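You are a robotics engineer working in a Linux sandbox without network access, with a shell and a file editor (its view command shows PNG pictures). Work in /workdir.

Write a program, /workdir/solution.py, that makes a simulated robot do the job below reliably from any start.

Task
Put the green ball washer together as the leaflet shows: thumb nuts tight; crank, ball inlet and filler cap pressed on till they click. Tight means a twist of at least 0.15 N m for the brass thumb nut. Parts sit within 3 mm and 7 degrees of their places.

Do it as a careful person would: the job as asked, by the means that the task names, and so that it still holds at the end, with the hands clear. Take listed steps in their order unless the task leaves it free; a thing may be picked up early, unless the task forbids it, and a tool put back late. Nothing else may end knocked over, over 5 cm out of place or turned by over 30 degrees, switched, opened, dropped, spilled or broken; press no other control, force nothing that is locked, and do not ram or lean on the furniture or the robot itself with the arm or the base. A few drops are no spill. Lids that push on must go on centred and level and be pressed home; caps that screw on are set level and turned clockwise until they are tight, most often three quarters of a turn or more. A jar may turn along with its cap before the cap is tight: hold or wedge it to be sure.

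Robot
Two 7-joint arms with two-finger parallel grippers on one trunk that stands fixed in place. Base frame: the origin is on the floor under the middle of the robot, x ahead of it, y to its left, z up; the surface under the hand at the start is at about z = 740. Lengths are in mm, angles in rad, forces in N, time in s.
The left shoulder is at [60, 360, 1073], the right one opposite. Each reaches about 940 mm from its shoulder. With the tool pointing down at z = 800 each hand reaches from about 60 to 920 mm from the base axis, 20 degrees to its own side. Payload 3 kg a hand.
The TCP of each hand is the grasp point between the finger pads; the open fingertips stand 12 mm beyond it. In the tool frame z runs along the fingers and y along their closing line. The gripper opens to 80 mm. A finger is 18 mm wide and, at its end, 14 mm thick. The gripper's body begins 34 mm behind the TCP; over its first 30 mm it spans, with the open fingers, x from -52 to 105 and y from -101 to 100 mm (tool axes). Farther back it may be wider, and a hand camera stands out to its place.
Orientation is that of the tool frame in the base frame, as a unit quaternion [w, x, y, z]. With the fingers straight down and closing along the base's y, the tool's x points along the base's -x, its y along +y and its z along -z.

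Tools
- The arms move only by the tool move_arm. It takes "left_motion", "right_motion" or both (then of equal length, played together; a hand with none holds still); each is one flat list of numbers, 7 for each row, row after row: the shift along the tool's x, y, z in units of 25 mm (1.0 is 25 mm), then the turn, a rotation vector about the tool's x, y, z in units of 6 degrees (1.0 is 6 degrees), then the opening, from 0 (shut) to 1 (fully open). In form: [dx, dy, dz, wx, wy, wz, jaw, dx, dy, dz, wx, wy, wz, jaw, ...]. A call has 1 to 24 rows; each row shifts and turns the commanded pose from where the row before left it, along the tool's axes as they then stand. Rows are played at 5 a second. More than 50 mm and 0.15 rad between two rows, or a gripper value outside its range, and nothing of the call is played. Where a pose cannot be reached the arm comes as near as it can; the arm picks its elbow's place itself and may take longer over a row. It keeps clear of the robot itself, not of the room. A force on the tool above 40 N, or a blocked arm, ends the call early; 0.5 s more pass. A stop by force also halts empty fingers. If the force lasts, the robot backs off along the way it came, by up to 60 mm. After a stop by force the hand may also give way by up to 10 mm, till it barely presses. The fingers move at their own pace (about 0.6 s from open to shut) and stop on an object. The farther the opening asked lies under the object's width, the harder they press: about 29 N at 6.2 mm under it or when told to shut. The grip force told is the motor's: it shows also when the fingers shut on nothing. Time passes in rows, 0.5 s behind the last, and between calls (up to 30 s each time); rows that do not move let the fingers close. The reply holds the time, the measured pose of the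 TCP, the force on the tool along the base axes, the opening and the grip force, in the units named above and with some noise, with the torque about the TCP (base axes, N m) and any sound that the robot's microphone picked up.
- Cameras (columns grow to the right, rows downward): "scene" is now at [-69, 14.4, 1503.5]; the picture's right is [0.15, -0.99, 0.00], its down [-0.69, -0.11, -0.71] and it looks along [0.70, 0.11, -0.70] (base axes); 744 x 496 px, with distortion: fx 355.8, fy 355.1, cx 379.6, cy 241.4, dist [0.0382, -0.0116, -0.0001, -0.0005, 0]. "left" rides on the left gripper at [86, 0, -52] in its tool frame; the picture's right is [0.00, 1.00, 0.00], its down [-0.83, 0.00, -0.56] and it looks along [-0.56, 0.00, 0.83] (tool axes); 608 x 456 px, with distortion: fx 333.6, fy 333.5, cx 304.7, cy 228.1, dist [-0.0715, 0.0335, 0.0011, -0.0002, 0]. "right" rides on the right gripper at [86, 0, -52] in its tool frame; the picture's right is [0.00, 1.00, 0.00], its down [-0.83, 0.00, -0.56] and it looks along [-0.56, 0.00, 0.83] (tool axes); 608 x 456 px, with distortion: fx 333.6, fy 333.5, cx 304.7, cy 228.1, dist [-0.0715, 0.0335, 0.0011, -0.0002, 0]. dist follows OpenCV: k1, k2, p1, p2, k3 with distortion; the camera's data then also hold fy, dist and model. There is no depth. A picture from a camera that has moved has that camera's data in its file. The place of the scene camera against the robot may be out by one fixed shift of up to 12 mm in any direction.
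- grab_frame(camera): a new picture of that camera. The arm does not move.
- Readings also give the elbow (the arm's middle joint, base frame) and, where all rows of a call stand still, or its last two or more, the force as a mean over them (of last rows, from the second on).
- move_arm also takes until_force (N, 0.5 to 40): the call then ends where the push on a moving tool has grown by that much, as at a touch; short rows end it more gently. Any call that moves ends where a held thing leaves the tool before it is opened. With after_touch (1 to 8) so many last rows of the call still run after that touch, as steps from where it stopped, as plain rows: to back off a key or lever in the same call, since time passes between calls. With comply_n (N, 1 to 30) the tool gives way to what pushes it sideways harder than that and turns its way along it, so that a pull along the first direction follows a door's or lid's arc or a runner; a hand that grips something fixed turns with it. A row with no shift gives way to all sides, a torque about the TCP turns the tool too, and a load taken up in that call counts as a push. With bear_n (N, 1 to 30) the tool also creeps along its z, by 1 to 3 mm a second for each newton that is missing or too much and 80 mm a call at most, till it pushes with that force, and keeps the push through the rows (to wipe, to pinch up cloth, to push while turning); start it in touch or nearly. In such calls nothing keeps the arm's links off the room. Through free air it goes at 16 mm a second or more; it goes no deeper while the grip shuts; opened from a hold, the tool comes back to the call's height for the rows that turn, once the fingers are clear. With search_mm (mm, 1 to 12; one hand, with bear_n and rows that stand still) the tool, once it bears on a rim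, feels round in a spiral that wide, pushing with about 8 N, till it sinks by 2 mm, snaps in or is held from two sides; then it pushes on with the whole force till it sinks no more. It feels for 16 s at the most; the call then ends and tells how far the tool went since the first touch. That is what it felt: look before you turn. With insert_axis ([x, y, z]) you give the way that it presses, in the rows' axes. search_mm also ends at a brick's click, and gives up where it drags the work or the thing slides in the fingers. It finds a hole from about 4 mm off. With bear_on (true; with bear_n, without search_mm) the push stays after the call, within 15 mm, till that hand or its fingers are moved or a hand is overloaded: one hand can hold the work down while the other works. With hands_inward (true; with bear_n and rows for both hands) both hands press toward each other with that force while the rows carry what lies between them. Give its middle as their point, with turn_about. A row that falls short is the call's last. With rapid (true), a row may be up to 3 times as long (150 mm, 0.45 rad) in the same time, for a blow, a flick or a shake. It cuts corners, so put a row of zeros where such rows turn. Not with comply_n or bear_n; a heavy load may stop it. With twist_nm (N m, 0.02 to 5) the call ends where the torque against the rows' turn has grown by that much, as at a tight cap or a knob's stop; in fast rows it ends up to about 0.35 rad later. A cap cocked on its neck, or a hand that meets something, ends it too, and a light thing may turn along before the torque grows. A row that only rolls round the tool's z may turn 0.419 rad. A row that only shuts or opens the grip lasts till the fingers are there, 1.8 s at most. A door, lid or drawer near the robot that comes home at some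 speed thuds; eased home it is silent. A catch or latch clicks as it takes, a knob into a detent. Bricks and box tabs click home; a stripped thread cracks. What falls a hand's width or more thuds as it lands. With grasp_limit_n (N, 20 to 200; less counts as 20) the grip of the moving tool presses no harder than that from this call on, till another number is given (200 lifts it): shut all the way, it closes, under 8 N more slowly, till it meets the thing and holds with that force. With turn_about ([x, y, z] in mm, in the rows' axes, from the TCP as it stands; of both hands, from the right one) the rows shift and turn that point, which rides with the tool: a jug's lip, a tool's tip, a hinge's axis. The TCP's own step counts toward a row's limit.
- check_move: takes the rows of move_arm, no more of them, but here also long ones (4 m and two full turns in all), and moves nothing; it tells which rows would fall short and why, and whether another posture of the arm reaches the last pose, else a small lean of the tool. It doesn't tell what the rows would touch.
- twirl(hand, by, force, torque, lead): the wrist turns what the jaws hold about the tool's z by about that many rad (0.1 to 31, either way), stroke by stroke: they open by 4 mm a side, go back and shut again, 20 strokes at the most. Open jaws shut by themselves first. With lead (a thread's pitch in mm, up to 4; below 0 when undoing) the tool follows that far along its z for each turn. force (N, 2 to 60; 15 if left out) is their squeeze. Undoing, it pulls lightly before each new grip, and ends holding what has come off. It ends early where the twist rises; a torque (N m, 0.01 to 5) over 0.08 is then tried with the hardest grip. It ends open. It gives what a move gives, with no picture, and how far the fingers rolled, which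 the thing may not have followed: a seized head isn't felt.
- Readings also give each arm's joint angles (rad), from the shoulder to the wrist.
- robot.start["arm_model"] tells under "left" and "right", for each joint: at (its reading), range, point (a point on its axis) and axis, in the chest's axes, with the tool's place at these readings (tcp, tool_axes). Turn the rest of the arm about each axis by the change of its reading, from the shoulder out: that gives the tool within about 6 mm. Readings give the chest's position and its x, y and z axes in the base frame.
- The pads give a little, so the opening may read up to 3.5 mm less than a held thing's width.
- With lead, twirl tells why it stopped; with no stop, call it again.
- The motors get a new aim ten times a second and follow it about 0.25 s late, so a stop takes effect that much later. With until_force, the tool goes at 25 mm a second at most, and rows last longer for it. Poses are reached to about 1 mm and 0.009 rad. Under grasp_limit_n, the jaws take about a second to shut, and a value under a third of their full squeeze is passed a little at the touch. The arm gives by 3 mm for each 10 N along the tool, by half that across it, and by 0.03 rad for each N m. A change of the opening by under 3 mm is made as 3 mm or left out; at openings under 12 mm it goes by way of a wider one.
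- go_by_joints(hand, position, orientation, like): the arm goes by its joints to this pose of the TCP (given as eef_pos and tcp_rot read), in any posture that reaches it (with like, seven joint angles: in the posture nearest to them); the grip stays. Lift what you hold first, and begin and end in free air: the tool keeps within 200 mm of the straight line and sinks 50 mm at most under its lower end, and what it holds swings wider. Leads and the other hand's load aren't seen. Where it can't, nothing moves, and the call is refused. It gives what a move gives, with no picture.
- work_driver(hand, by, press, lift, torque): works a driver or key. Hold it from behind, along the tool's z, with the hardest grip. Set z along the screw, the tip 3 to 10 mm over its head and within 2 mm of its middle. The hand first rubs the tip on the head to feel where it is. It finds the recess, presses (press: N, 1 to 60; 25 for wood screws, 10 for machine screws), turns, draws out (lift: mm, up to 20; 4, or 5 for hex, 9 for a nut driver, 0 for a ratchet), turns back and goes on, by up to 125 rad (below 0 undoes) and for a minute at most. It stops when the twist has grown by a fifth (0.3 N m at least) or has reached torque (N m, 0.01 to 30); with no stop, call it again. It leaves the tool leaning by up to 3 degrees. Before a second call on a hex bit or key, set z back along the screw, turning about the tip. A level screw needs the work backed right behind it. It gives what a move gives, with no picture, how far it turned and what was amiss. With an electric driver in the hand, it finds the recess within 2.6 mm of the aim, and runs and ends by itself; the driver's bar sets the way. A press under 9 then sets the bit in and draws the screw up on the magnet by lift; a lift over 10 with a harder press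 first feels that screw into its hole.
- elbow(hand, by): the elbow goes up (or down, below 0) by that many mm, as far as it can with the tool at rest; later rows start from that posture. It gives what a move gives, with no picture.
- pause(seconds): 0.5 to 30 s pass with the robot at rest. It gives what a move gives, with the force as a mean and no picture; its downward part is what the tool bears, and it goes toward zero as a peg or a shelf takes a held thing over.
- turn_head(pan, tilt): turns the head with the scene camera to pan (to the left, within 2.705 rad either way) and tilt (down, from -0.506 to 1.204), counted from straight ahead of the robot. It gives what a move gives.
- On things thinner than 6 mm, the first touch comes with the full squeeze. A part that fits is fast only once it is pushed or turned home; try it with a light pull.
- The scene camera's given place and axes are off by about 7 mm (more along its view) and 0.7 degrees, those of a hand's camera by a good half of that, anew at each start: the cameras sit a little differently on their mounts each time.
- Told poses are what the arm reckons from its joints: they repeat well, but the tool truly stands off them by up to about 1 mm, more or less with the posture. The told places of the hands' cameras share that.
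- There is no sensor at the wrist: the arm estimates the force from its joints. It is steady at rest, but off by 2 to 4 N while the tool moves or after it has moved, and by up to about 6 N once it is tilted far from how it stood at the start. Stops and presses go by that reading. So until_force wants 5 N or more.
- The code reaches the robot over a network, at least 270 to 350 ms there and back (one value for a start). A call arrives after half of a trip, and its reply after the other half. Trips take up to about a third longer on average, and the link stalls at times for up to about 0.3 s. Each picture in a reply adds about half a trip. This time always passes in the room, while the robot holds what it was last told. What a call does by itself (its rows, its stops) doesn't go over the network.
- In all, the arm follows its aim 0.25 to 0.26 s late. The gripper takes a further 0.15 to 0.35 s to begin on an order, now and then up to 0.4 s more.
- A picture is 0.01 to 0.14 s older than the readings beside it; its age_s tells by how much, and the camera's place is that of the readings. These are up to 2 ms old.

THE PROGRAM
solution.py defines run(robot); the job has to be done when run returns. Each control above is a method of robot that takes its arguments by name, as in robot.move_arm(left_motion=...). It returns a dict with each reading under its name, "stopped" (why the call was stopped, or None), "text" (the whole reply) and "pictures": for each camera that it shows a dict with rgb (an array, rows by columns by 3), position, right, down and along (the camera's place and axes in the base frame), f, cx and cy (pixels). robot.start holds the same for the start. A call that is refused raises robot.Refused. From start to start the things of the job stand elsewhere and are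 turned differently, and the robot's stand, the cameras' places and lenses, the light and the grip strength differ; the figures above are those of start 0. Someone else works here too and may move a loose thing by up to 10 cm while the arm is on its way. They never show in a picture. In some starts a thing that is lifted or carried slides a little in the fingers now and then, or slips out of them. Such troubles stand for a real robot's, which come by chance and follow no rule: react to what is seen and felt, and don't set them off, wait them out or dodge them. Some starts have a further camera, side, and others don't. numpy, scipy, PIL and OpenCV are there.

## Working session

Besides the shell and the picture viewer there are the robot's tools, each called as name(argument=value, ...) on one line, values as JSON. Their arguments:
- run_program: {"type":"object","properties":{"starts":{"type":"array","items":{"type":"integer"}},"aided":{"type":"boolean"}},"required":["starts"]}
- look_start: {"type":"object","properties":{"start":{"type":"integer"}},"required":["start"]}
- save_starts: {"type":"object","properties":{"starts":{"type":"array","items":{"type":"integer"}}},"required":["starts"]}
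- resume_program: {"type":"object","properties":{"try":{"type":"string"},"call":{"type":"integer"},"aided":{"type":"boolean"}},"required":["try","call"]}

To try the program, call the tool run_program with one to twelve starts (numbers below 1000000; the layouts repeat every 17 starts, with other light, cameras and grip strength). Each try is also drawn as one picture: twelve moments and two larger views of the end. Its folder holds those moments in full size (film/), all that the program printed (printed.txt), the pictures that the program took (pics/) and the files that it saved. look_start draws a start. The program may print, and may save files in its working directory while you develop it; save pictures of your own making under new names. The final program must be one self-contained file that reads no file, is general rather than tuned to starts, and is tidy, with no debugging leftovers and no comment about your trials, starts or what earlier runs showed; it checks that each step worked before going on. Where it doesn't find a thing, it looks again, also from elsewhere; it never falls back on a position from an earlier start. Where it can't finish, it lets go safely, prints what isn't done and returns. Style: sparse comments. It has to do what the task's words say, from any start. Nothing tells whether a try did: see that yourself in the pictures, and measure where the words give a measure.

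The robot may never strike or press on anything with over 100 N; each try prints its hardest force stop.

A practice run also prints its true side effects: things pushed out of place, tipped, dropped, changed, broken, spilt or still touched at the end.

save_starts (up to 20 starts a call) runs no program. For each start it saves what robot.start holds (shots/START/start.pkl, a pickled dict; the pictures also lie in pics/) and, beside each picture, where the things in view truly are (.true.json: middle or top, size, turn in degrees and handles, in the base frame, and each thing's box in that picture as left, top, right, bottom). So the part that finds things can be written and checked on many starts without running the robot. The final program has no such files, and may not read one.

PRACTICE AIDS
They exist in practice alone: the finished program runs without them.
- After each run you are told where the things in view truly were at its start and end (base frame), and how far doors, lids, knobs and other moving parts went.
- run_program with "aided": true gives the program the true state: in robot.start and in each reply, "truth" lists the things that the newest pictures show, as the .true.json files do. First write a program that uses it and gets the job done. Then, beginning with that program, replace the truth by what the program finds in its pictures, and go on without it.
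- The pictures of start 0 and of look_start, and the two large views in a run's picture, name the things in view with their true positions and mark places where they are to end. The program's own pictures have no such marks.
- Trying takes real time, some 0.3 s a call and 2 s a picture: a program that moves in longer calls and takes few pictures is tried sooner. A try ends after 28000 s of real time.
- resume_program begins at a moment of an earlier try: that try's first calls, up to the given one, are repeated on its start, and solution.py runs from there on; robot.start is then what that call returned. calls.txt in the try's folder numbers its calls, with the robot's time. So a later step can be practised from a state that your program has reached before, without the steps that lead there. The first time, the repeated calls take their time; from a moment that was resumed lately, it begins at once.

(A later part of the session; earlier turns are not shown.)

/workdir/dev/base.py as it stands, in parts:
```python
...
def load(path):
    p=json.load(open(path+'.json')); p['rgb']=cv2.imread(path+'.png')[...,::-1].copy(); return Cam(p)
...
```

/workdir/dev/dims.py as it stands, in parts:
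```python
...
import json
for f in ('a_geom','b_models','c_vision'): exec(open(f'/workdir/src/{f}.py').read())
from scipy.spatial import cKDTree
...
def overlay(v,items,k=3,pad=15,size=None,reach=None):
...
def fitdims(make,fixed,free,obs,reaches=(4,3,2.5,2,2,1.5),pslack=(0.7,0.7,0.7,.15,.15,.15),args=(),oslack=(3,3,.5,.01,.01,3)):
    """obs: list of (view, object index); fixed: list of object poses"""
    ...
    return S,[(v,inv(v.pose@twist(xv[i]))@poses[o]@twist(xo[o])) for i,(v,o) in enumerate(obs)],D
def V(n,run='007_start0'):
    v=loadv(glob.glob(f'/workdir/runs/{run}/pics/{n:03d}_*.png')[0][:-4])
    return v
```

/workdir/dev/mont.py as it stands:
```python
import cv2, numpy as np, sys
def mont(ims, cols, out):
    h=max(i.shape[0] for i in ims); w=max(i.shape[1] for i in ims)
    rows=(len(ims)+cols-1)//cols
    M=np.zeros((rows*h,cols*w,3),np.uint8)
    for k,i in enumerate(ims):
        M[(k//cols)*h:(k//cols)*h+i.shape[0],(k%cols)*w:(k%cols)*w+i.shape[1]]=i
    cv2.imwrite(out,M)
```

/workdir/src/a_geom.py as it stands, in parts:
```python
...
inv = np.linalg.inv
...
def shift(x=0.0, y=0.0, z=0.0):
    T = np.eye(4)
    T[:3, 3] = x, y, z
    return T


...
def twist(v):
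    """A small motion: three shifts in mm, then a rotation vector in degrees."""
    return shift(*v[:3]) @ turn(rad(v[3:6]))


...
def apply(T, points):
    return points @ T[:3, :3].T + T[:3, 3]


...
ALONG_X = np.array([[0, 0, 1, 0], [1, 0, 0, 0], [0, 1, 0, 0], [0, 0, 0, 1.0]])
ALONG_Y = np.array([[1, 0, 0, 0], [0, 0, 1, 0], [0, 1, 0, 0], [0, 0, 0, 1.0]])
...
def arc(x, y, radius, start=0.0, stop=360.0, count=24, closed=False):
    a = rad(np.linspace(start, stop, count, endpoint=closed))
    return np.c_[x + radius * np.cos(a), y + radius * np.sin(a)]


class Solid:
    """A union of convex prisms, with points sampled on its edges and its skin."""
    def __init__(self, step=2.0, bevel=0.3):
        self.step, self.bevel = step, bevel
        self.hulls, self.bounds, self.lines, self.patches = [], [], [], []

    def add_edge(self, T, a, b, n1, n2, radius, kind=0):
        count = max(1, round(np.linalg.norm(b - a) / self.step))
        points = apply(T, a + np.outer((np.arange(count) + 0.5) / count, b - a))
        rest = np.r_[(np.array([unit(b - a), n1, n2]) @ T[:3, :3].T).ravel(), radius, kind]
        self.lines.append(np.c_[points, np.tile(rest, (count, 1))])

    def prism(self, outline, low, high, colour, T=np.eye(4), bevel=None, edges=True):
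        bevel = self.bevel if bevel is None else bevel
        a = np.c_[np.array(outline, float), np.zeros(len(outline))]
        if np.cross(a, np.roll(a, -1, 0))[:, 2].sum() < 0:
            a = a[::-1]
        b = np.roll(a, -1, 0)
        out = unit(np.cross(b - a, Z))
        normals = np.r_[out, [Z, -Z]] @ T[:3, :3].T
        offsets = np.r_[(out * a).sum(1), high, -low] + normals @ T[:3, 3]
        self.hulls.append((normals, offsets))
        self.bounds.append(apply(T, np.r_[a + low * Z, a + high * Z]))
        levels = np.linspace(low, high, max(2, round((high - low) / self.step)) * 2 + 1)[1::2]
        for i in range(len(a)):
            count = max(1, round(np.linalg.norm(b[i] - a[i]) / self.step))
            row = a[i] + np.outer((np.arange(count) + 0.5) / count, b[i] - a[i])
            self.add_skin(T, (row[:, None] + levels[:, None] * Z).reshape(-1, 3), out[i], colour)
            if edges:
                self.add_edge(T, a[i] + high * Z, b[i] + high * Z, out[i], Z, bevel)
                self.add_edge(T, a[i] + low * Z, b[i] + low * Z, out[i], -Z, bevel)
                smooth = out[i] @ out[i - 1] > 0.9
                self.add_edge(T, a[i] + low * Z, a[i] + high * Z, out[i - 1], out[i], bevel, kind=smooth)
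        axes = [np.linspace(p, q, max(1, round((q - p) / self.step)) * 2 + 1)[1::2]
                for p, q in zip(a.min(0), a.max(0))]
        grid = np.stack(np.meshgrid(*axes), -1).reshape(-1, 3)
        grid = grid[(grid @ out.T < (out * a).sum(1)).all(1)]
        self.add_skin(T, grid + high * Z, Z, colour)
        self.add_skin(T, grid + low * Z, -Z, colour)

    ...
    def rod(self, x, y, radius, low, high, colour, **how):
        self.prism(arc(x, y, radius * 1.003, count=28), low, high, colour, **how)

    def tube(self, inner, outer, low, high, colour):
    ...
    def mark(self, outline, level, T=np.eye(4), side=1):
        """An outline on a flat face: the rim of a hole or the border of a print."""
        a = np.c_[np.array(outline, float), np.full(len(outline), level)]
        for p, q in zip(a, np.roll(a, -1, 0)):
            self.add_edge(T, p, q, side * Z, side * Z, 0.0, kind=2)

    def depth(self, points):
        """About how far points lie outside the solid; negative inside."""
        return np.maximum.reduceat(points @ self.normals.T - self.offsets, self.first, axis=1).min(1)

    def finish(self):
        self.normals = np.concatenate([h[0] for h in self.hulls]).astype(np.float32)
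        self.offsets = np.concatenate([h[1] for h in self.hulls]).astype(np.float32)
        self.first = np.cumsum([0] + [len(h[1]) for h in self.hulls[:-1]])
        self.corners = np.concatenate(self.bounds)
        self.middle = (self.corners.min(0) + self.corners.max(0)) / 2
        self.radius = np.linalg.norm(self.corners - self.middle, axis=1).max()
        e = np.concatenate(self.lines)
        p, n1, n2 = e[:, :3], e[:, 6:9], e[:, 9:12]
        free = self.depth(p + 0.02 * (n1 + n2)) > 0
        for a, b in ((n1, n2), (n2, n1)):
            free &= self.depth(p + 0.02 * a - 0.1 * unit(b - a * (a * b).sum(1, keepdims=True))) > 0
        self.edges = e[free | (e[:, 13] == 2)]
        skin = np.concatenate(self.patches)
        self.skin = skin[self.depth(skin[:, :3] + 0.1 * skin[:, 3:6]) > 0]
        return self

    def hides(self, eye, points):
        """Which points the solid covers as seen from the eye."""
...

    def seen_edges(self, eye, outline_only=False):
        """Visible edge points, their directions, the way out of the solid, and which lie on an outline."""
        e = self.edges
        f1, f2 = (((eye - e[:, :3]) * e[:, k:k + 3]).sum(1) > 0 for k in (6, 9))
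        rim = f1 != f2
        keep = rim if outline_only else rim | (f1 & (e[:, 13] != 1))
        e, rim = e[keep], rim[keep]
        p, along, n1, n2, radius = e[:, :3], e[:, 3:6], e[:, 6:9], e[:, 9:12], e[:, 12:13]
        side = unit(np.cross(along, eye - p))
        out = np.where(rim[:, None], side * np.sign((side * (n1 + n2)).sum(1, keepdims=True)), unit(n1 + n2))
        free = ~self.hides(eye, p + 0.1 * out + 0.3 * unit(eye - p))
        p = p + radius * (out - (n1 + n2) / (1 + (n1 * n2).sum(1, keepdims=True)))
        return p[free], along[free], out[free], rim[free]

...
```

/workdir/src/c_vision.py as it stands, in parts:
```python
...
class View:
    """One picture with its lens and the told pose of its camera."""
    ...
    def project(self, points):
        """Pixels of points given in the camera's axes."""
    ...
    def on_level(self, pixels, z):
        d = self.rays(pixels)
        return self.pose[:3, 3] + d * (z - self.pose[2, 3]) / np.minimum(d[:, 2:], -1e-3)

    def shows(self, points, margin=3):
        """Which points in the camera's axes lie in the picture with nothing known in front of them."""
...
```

View /workdir/v/a.png

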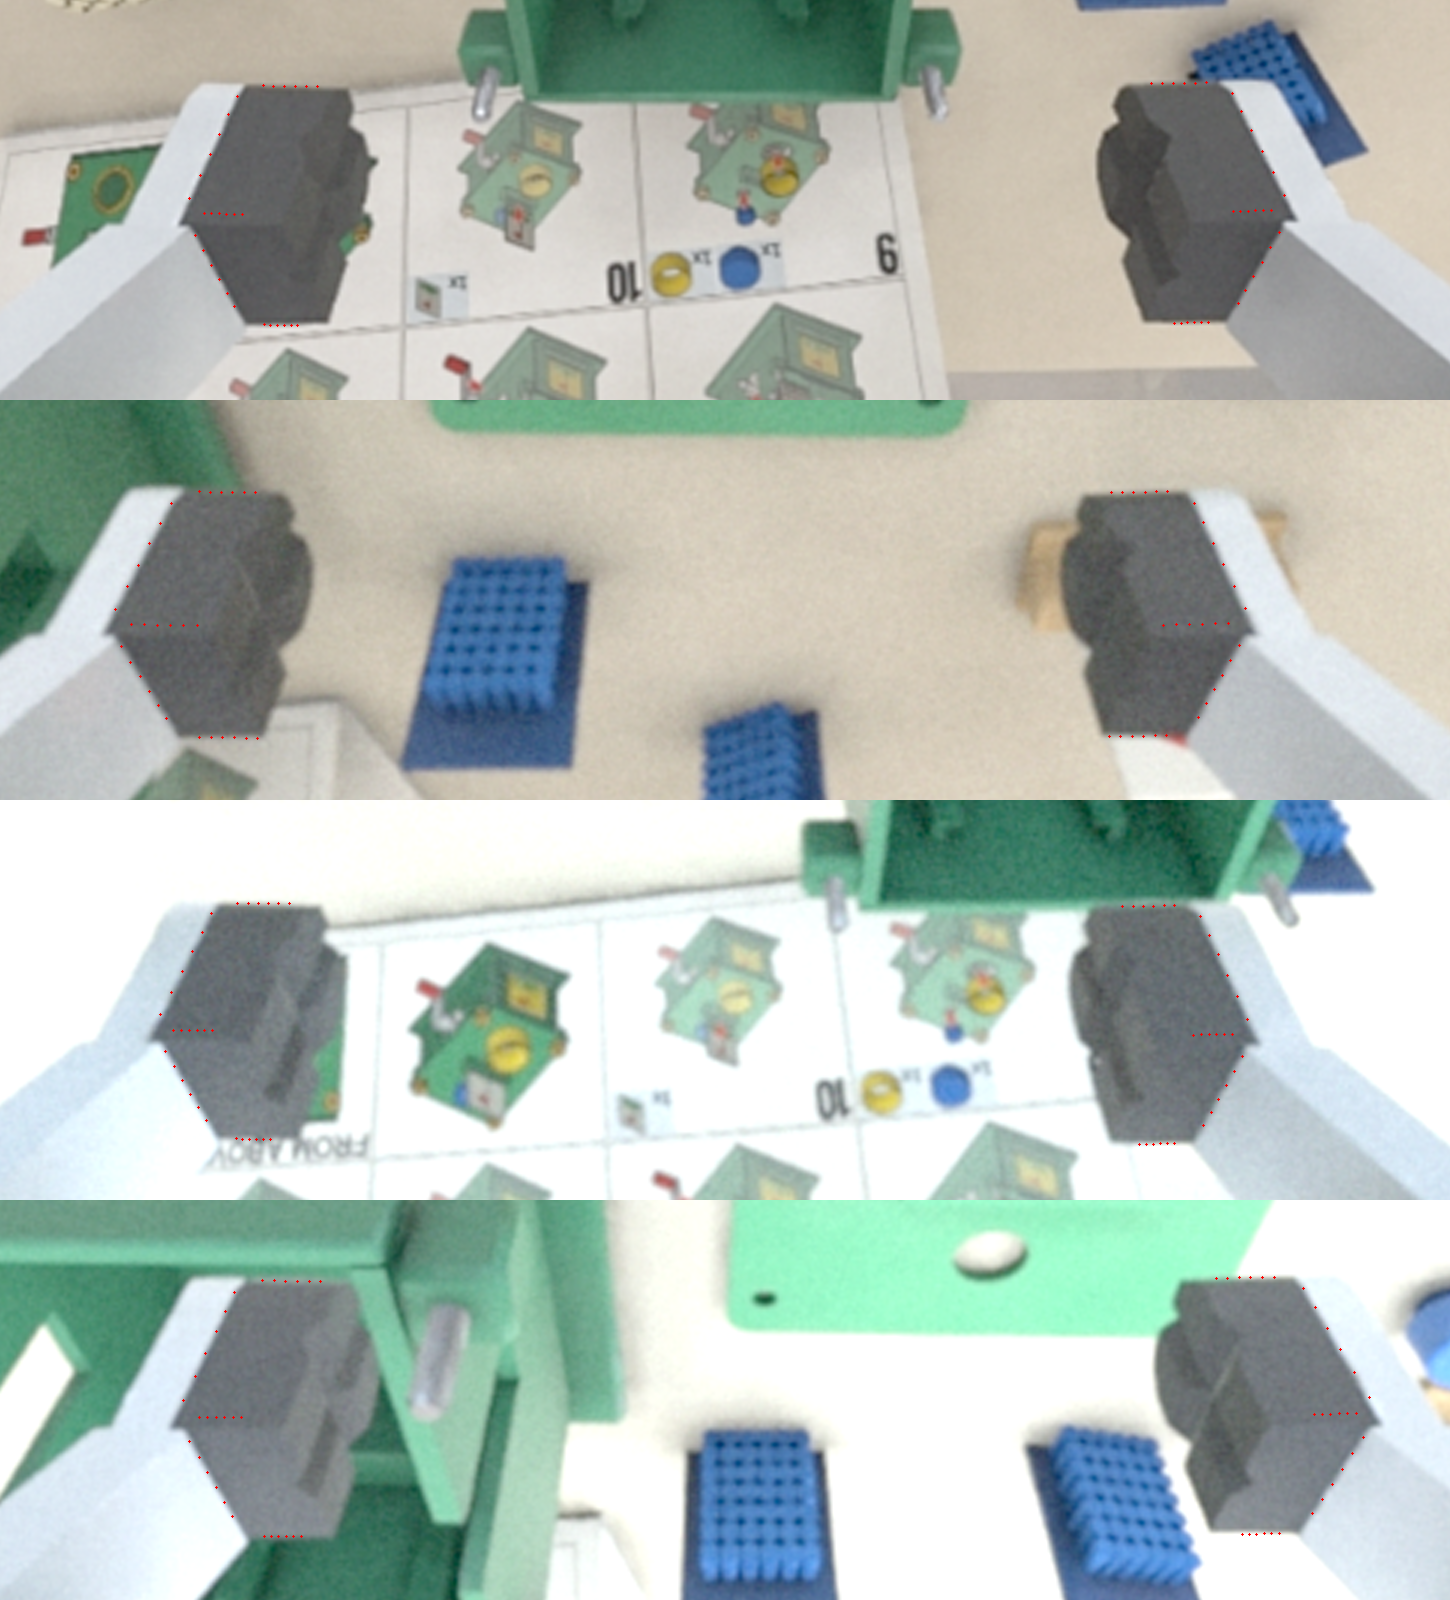

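```bash
cd /workdir; export OMP_NUM_THREADS=1 OPENBLAS_NUM_THREADS=1; sed -i "s#/workdir/src/{f}.py#/workdir/dev/src_old/{f}.py#" dev/dims.py; cat > dev/t.py <<'E'
exec(open('/workdir/dev/dims.py').read())
ims=[]
for n,box in ((47,None),(58,None),(63,None),(74,None),(83,None),(101,None),(71,None),(67,None)):
    v=V(n); c=v.project(apply(inv(v.pose),np.array([[642,-143,750.]])))[0]; d=apply(inv(v.pose),np.array([[642,-143,750.]]))[0,2]
    k=d/333*4.6
    M=np.array([[-k,0,c[0]*k+220],[0,-k,c[1]*k+200]])
    ims.append(cv2.warpAffine(np.clip(255*(v.rgb/170.)**.7,0,255).astype(np.uint8)[...,::-1],M,(440,400),flags=cv2.INTER_CUBIC))
mont(ims,4,'/workdir/v/a.png')
E
python3 dev/t.py
```

```text
(no output)
```

View /workdir/v/a.png

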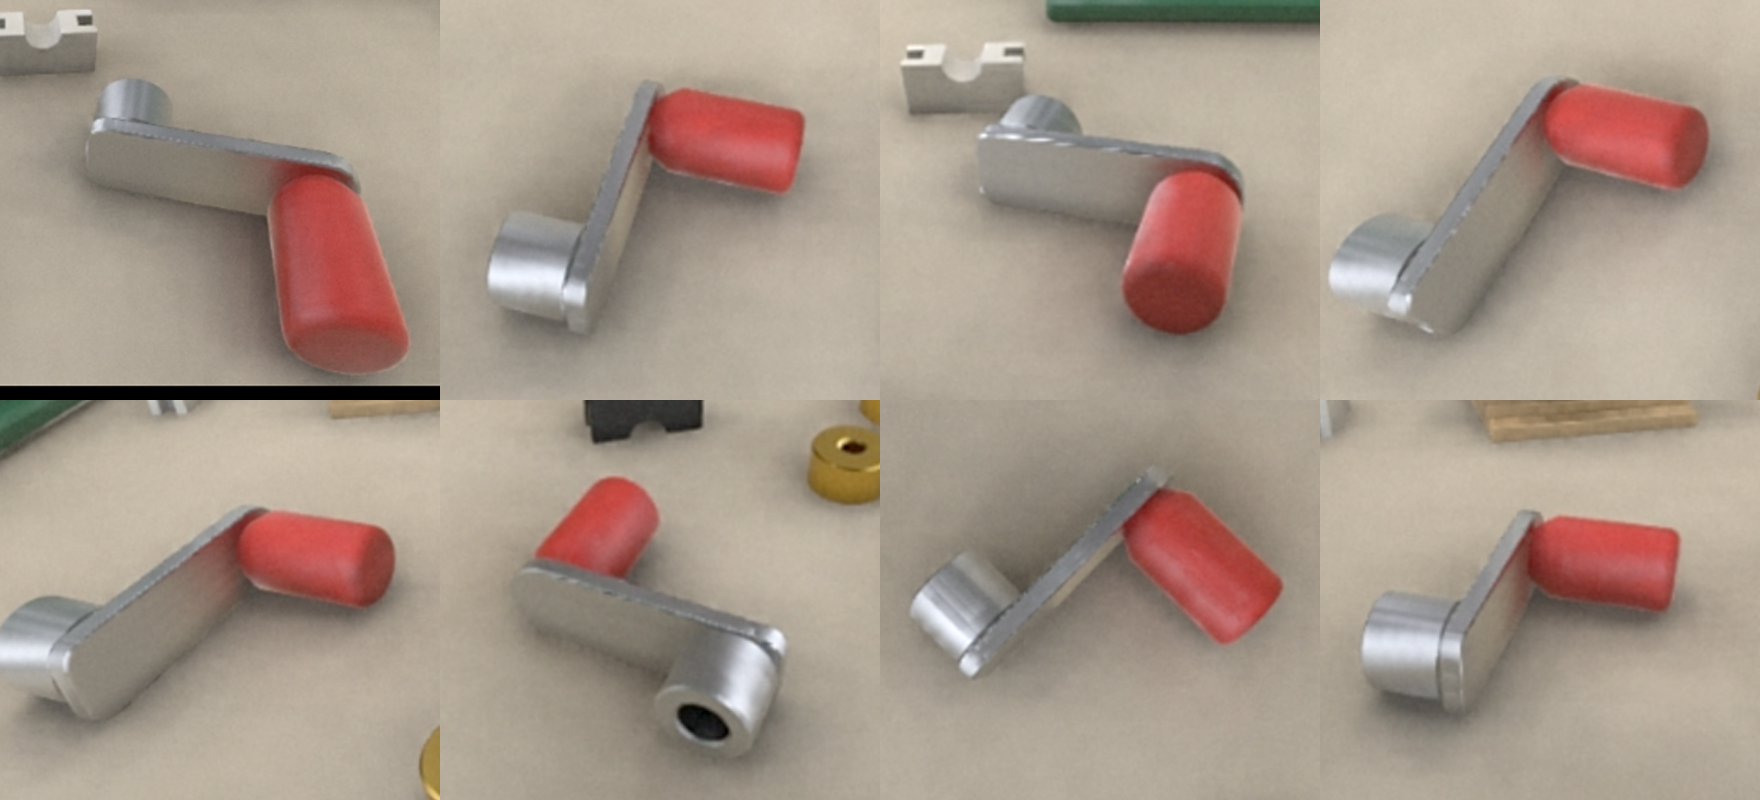

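```bash
cd /workdir; export OMP_NUM_THREADS=1 OPENBLAS_NUM_THREADS=1; cat > dev/t.py <<'E'
exec(open('/workdir/dev/dims.py').read())
def make_crank(r=10, hl=16, pt=4.5, arm=42, hr=9.7, L=55, br=5.25, neck=4, pr=10, top=10, cr=4, er=9, end=52, bev=0.5, hb=1.5, nr=8.3):
    s = Solid(1.5, bev)
    s.rod(0, 0, r, -hl, 0, OTHER, T=ALONG_Y)
    s.prism(np.r_[arc(pr-cr, top-cr, cr, 0, 90, 5, True), arc(cr-pr, top-cr, cr, 90, 180, 5, True), arc(er-pr, er-end, er, 180, 270, 7, True), arc(pr-er, er-end, er, 270, 360, 7, True)], -hl - pt, -hl, OTHER, ALONG_Y)
    s.rod(0, -arm, hr, -L, -hl - pt - neck, RED, T=ALONG_Y, bevel=hb)
    s.rod(0, -arm, nr, -hl - pt - neck, -hl - pt, RED, T=ALONG_Y, edges=False)
    s.mark(arc(0, 0, br), 0, ALONG_Y)
    return s.finish()
T=shift(642,-143,750)@rz(-14)@shift(-21,27.5,0)@ry(-90)
obs=[(V(n),0) for n in (42,47,51,55,58,63,67,71,74,83,101,110)]
S,fits,D=fitdims(make_crank,[T],['r','hl','pt','arm','hr','L','br','pr','top','cr','er','end','hb'],obs)
mont([overlay(v,[(S,T)],size=440) for v,T in fits],4,'/workdir/v/a.png')
E
python3 dev/t.py
```

```text
make_crank r=9.96(0.05), hl=15.98(0.09), pt=4.39(0.06), arm=41.79(0.13), hr=9.67(0.04), L=54.20(0.17), br=5.22(0.21), pr=9.97(0.07), top=9.58(0.13), cr=4.10(0.38), er=10.10(0.37), end=51.98(0.23), hb=1.60(0.27) med 0.341
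 obj [[-0.34 -0.42  0.11  0.    0.   -0.06]] view sd [0.15 0.15 0.18 0.02 0.03 0.03]
```

View /workdir/v/a.png

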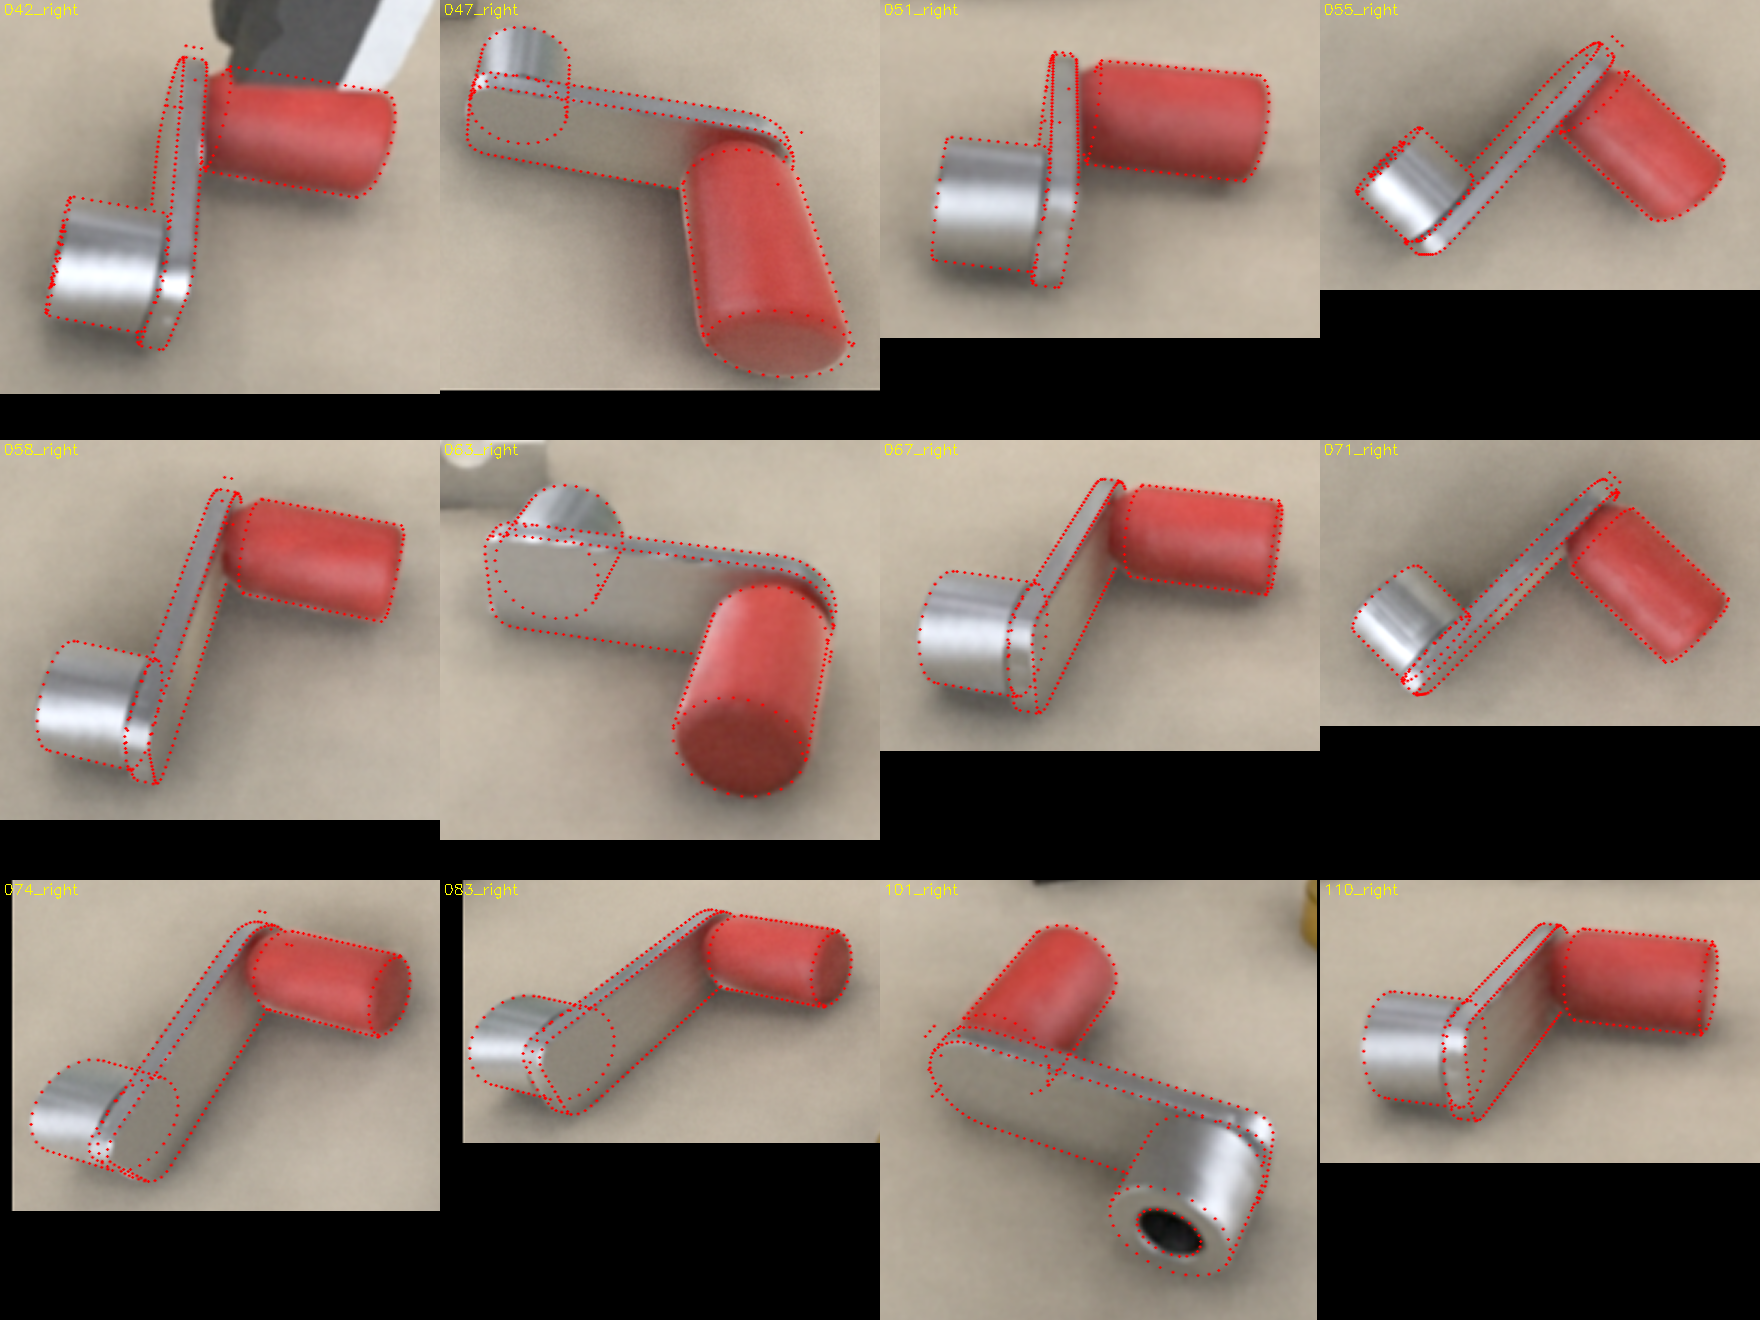

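```bash
cd /workdir; export OMP_NUM_THREADS=1 OPENBLAS_NUM_THREADS=1; python3 - <<'E'
s=open('src/a_geom.py').read()
s=s.replace("self.hulls, self.bounds, self.lines, self.patches = [], [], [], []","self.hulls, self.bounds, self.colours, self.lines, self.patches = [], [], [], [], []")
s=s.replace("        self.bounds.append(apply(T, np.r_[a + low * Z, a + high * Z]))\n","        self.bounds.append(apply(T, np.r_[a + low * Z, a + high * Z]))\n        self.colours.append(colour)\n")
s=s.replace("        e = np.concatenate(self.lines)\n","        e = np.concatenate(self.lines or [np.zeros((0, 14))])\n")
s=s.replace("""        self.skin = skin[self.depth(skin[:, :3] + 0.1 * skin[:, 3:6]) > 0]
""","""        self.skin = skin[self.depth(skin[:, :3] + 0.1 * skin[:, 3:6]) > 0]
        cloud = np.r_[self.edges[:, :3], self.skin[:, :3]]
        self.cloud = cloud[np.unique(np.floor(cloud / 3.5), axis=0, return_index=True)[1]].astype(np.float32)
""")
s=s.replace("def seen_edges(self, eye, outline_only=False):","def seen_edges(self, eye):").replace("keep = rim if outline_only else rim | (f1 & (e[:, 13] != 1))","keep = rim | (f1 & (e[:, 13] != 1))")
s=s.replace('"""Visible edge points, their directions, the way out of the solid, and which lie on an outline."""','"""Visible edge points, their directions, and which of them are outlines rather than creases."""')
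s=s.replace("return p[free], along[free], out[free], rim[free]","return p[free], along[free], (rim | (e[:, 13] == 2))[free]")
open('src/a_geom.py','w').write(s)
E
cat > src/b_models.py <<'E'
# ---------------------------------------------------------------- shapes, in mm: x away from the robot, y left, z up

TABLE, GREEN, BLUE, YELLOW, RED, BLACK, WHITE, WOOD, BRUSH, METAL = range(10)


def make_tub():
    s = Solid(4.0, 0.2)
    s.box(-97.8, 97.8, -71.5, 71.5, 0, 8.5, GREEN, bevel=2)
    for a in (1, -1):
        s.box(a * 85, a * 90, -55, 55, 8.5, 99, GREEN, bevel=1)
        s.box(a * 70, a * 85, -30, 30, 8.5, 37.2, GREEN, bevel=1.5)
        wall = sorted((a * 50, a * 55))
        s.box(-12.2, 12.2, *wall, 8.5, 51, GREEN)
        for b in (1, -1):
            s.prism([(b * 12.2, 8.5), (b * 85, 8.5), (b * 85, 99), (b * 14.2, 99), (b * 12.2, 97)], *wall, GREEN, ALONG_Y)
            s.box(b * 66, b * 84, a * 55, a * 72, 83, 97.5, GREEN, bevel=1.5)
            s.rod(b * 75, a * 63, 3, 97.5, 116, METAL, bevel=1)
            s.box(a * 76.6, a * 85, b * 25.7, b * 30, 37.2, 75, GREEN)
            s.box(a * 76.6, a * 78.6, b * 20.7, b * 25.7, 37.2, 75, GREEN)
    s.box(-90.2, -90, -30.3, 30.3, 35, 86, YELLOW, edges=False)
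    s.mark([(-30.3, 35), (30.3, 35), (30.3, 86), (-30.3, 86)], -90.2, ALONG_X, side=-1)
    return s.finish()


def make_bearing(height, colour, level):
    s = Solid(1.5, 0.3)
    groove = arc(0, 0, 5.6, 0, 180, 7, closed=True)
    for (x0, z0), (x1, z1) in zip(groove, groove[1:]):
        s.prism([(x0, level(z0)), (x1, level(z1)), (x1, level(height)), (x0, level(height))], -6.9, 6.9, colour, ALONG_Y)
    for a in (1, -1):
        s.box(a * 5.6, a * 11.5, -6.9, 6.9, 0, height, colour)
        for b in (1, -1):
            s.box(a * 11.5, a * 16.8, b * 3.1, b * 6.9, 0, height, colour)
    return s.finish()


def make_pad():
    s = Solid(2.0, 0.4)
    s.box(-2, 2, -25, 25, 0, 60, BLUE)
    s.box(-16, -2, -18.3, 18.3, 1.2, 45.4, BLUE, bevel=1)
    return s.finish()


def make_roller():
    s = Solid(2.0, 0.3)
    for low, high in ((-81.5, -22), (22, 61)):
        s.rod(0, 0, 5, low, high, METAL, T=ALONG_Y)
    for y in (42.3, -42.3, -66.3):
        s.rod(0, 0, 8, y - 2.1, y + 2.1, METAL, T=ALONG_Y)
    s.rod(0, 0, 26, -22, 22, BRUSH, T=ALONG_Y, bevel=1.5)
    return s.finish()


def make_crank():
    s = Solid(1.5, 0.5)
    s.rod(0, 0, 10, -16, 0, METAL, T=ALONG_Y)
    plate = np.r_[arc(6, 5.6, 4, 0, 90, 5, True), arc(-6, 5.6, 4, 90, 180, 5, True), arc(0, -42, 10, 180, 360, 13, True)]
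    s.prism(plate, -20.4, -16, METAL, ALONG_Y)
    s.rod(0, -42, 8.3, -24.4, -20.4, RED, T=ALONG_Y, edges=False)
    s.rod(0, -42, 9.7, -54.3, -24.4, RED, T=ALONG_Y, bevel=1.6)
    s.mark(arc(0, 0, 5.25), 0, ALONG_Y)
    return s.finish()


def make_lid():
    s = Solid(3.0, 0.5)
    corners = ((1, 1, 0), (-1, 1, 90), (-1, -1, 180), (1, -1, 270))
    s.prism(np.concatenate([arc(a * 83, b * 66, 8, t, t + 90, 5, True) for a, b, t in corners]), 0, 5, GREEN)
    s.box(-1, 13, -35.3, 35.3, 5, 25, GREEN)
    s.mark([(3.6, -30.5), (8.3, -30.5), (8.3, 30.5), (3.6, 30.5)], 25)
    s.mark(arc(-47, 0, 25.3, count=48), 5)
    s.mark(arc(55, 0, 10.7), 5)
    for a, b, _ in corners:
        s.mark(arc(a * 75, b * 63, 3.6, count=12), 5)
    return s.finish()


def make_nut():
    s = Solid(1.5, 0.6)
    s.rod(0, 0, 11, 0, 12, YELLOW)
    s.mark(arc(0, 0, 3.5, count=14), 12)
    s.mark(arc(0, 0, 3.5, count=14), 0, side=-1)
    return s.finish()


def make_inlet():
    s = Solid(3.0, 0.5)
    s.tube(26.3, 29, 7, 31, YELLOW)
    s.tube(22, 24.8, 0, 7, YELLOW)
    return s.finish()


def make_cap():
    s = Solid(1.5, 0.8)
    s.rod(0, 0, 15, 7, 20, BLUE)
    s.rod(0, 0, 10, 0, 7, BLUE)
    return s.finish()


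def make_sign():
    s = Solid(2.0, 0.4)
    s.box(-2, 2, -30, 30, 0, 70, WHITE)
    s.prism([(3, 44), (-18, 53.5), (3, 63)], -2.1, -2, RED, ALONG_X, edges=False)
    return s.finish()


def make_rest(colour, *boxes):
    s = Solid(4.0)
    for box in boxes:
        s.box(*box, colour, edges=False)
    return s.finish()


def make_finger():
    """What a finger may hide, with y counted from its pad's face."""
    s = Solid(8.0)
    s.box(-10.8, 10.8, -0.5, 15, -6.3, 10.3, OTHER_COLOUR, edges=False)
    s.prism([(7, -5), (16, -5), (30, -22), (30, -36), (8, -36)], -11.5, 11.5, OTHER_COLOUR, ALONG_X, edges=False)
    return s.finish()


def make_finger_marks():
    """The sharp edges of the open fingers' dark pads, as the hand's camera sees them."""
    s = Solid(0.7)
    s.box(-1, 1, -1, 1, 200, 201, BLACK, edges=False)
    for side in (1, -1):
        for a, b in (((-9.6, 43, -5), (-9.6, 47.5, -5)), ((9.6, 42.5, 9), (9.6, 47.5, 9)),
                     ((9.6, 48.85, -3), (9.6, 48.85, 7)), ((-7.6, 48.85, -5), (7.6, 48.85, -5))):
            s.add_edge(np.eye(4), np.multiply(a, (1, side, 1)), np.multiply(b, (1, side, 1)), X, X, 0.0, kind=2)
    return s.finish()


E
sed -i 's/OTHER_COLOUR/BLACK/g' src/b_models.py
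cat > dev/lib.py <<'E'
import sys,glob,time,json,os,pickle; sys.path.insert(0,'/workdir/dev')
from mont import mont
for _f in sorted(glob.glob('/workdir/src/*.py')): exec(compile(open(_f).read(),_f,'exec'))
np.set_printoptions(suppress=True,precision=2,linewidth=200)
CAL={0:{'right':np.array([-1.013,-0.718,-3.963,-.363,-.247,.222]),'left':np.array([2.135,-0.684,-1.02,-.547,.379,-.057])},
     7:{'right':np.array([2.489,-2.893,-4.444,-.103,-.548,.017]),'left':np.array([-4.301,1.965,2.829,-.197,-.336,.207])}}
def loadv(path,cal=True):
    p=json.load(open(path+'.json')); p['rgb']=cv2.imread(path+'.png')[...,::-1].copy(); v=View(p); v.name=path.split('/')[-1]
    v.hand=v.name.split('_')[1]
    if cal and v.hand!='scene': v.pose=v.told@twist(CAL[int(path.split('_start')[1].split('/')[0])][v.hand])
    return v
def V(n,run='007_start0',cal=True):
    return loadv(glob.glob(f'/workdir/runs/{run}/pics/{n:03d}_*.png')[0][:-4],cal)
PAL=np.array([(110,110,110),(0,170,0),(255,60,0),(0,230,255),(0,0,255),(0,0,0),(255,255,255),(40,100,160),(255,0,255),(255,255,0)],np.uint8)
def bright(v): return np.clip(255*(np.clip(v.tone,0,999)/190)**.7,0,255).astype(np.uint8)[...,::-1].copy()
def overlay(v,items,k=3,pad=15,size=None,whole=False):
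    pts=[]
    for s,T in items:
        p=s.seen_edges(inv(T)[:3,3])[0]; q=apply(T,p); pts.append(v.project(q[v.shows(q,T)]))
    uv=np.concatenate(pts) if pts else np.zeros((0,2))
    if len(uv)==0 or whole: lo,hi=np.zeros(2),v.size*1.
    else: lo=uv.min(0)-pad; hi=uv.max(0)+pad
    if size: k=size/(hi-lo).max()
    M=np.array([[-k,0,hi[0]*k],[0,-k,hi[1]*k]])
    im=cv2.warpAffine(bright(v),M,tuple(((hi-lo)*k).astype(int)),flags=cv2.INTER_CUBIC)
    for p in uv: cv2.circle(im,tuple(np.round((hi-p)*k*16).astype(int)),10 if k<2 else 14,(0,0,255),-1,cv2.LINE_AA,4)
    cv2.putText(im,getattr(v,'name',''),(3,14),0,.5,(0,255,255),1)
    return im
E
cat > dev/t.py <<'E'
exec(open('/workdir/dev/lib.py').read())
ims=[]
def feat(v):
    g=np.mgrid[4:v.size[0]:8,4:v.size[1]:8].reshape(2,-1).T; P=v.on_level(g,740.)
    ok=(P[:,0]>520)&(P[:,0]<900)&(abs(P[:,1]-80)<480)
    t=np.log(cv2.GaussianBlur(v.tone,(0,0),.8)+8); f=np.dstack([t[...,0]-t[...,1],t[...,2]-t[...,1],t.mean(2)])
    s=f[g[ok,1],g[ok,0]]; ref=np.median(s,0)
    for r in (.15,.08,.05): ref=np.median(s[(np.abs(s-ref)[:,:2]<r).all(1)],0)
    return f-ref,ref
import collections
for st in range(17):
    out=[]
    for c in ('scene','left','right'):
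        v=loadv(f'/workdir/shots/{st}/pics/000_{c}',False); f,ref=feat(v); out.append(f'{ref} {np.median(v.rgb):.0f}')
    print(st,*out)
E
python3 dev/t.py
```

```text
0 [ 0.09 -0.15  4.78] 102 [ 0.06 -0.14  4.79] 96 [ 0.08 -0.13  4.79] 89
1 [ 0.07 -0.11  4.84] 134 [ 0.04 -0.1   4.85] 156 [ 0.07 -0.12  4.8 ] 150
2 [ 0.08 -0.13  4.7 ] 123 [ 0.1  -0.16  4.79] 137 [ 0.1  -0.15  4.78] 121
3 [ 0.05 -0.13  4.65] 98 [ 0.06 -0.15  4.8 ] 94 [ 0.08 -0.18  4.75] 101
4 [ 0.06 -0.1   4.69] 114 [ 0.07 -0.11  4.79] 123 [ 0.09 -0.08  4.82] 104
5 [ 0.06 -0.15  4.62] 109 [ 0.08 -0.14  4.82] 118 [ 0.14 -0.18  4.77] 104
6 [ 0.04 -0.08  4.69] 118 [ 0.1  -0.11  4.81] 122 [ 0.05 -0.1   4.84] 118
7 [-0.01 -0.07  4.89] 163 [-0.   -0.07  4.81] 193 [-0.03 -0.06  4.85] 154
8 [ 0.09 -0.18  4.71] 101 [ 0.05 -0.14  4.82] 120 [ 0.06 -0.14  4.83] 108
9 [ 0.07 -0.13  4.79] 119 [ 0.07 -0.15  4.78] 128 [ 0.06 -0.12  4.84] 113
10 [ 0.05 -0.17  4.83] 115 [ 0.08 -0.17  4.87] 133 [ 0.09 -0.18  4.83] 111
11 [ 0.05 -0.11  4.81] 126 [ 0.11 -0.14  4.86] 136 [ 0.07 -0.12  4.72] 128
12 [ 0.08 -0.2   4.83] 105 [ 0.03 -0.17  4.79] 135 [ 0.08 -0.18  4.85] 127
13 [ 0.06 -0.13  4.81] 133 [-0.11 -0.03  4.85] 159 [ 0.04 -0.11  4.82] 149
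14 [ 0.07 -0.11  4.6 ] 96 [ 0.07 -0.12  4.81] 105 [ 0.07 -0.12  4.82] 106
15 [ 0.06 -0.15  4.8 ] 106 [ 0.08 -0.15  4.85] 119 [ 0.08 -0.16  4.82] 130
16 [ 0.08 -0.16  4.91] 134 [ 0.08 -0.13  4.85] 168 [ 0.11 -0.17  4.84] 137
```

```bash
cd /workdir; export OMP_NUM_THREADS=1 OPENBLAS_NUM_THREADS=1; cat > dev/t.py <<'E'
exec(open('/workdir/dev/lib.py').read())
for c,out in (('right','a'),('left','b')):
    ims=[]
    for st in range(17):
        v=loadv(f'/workdir/shots/{st}/pics/000_{c}',False); i=v.rgb[::-1,::-1,::-1]; i=cv2.resize(i,None,fx=.62,fy=.62,interpolation=cv2.INTER_AREA); cv2.putText(i,str(st),(3,14),0,.5,(0,255,255),1); ims.append(i)
    mont(ims,5,f'/workdir/v/{out}.png')
E
python3 dev/t.py
```

```text
(no output)
```

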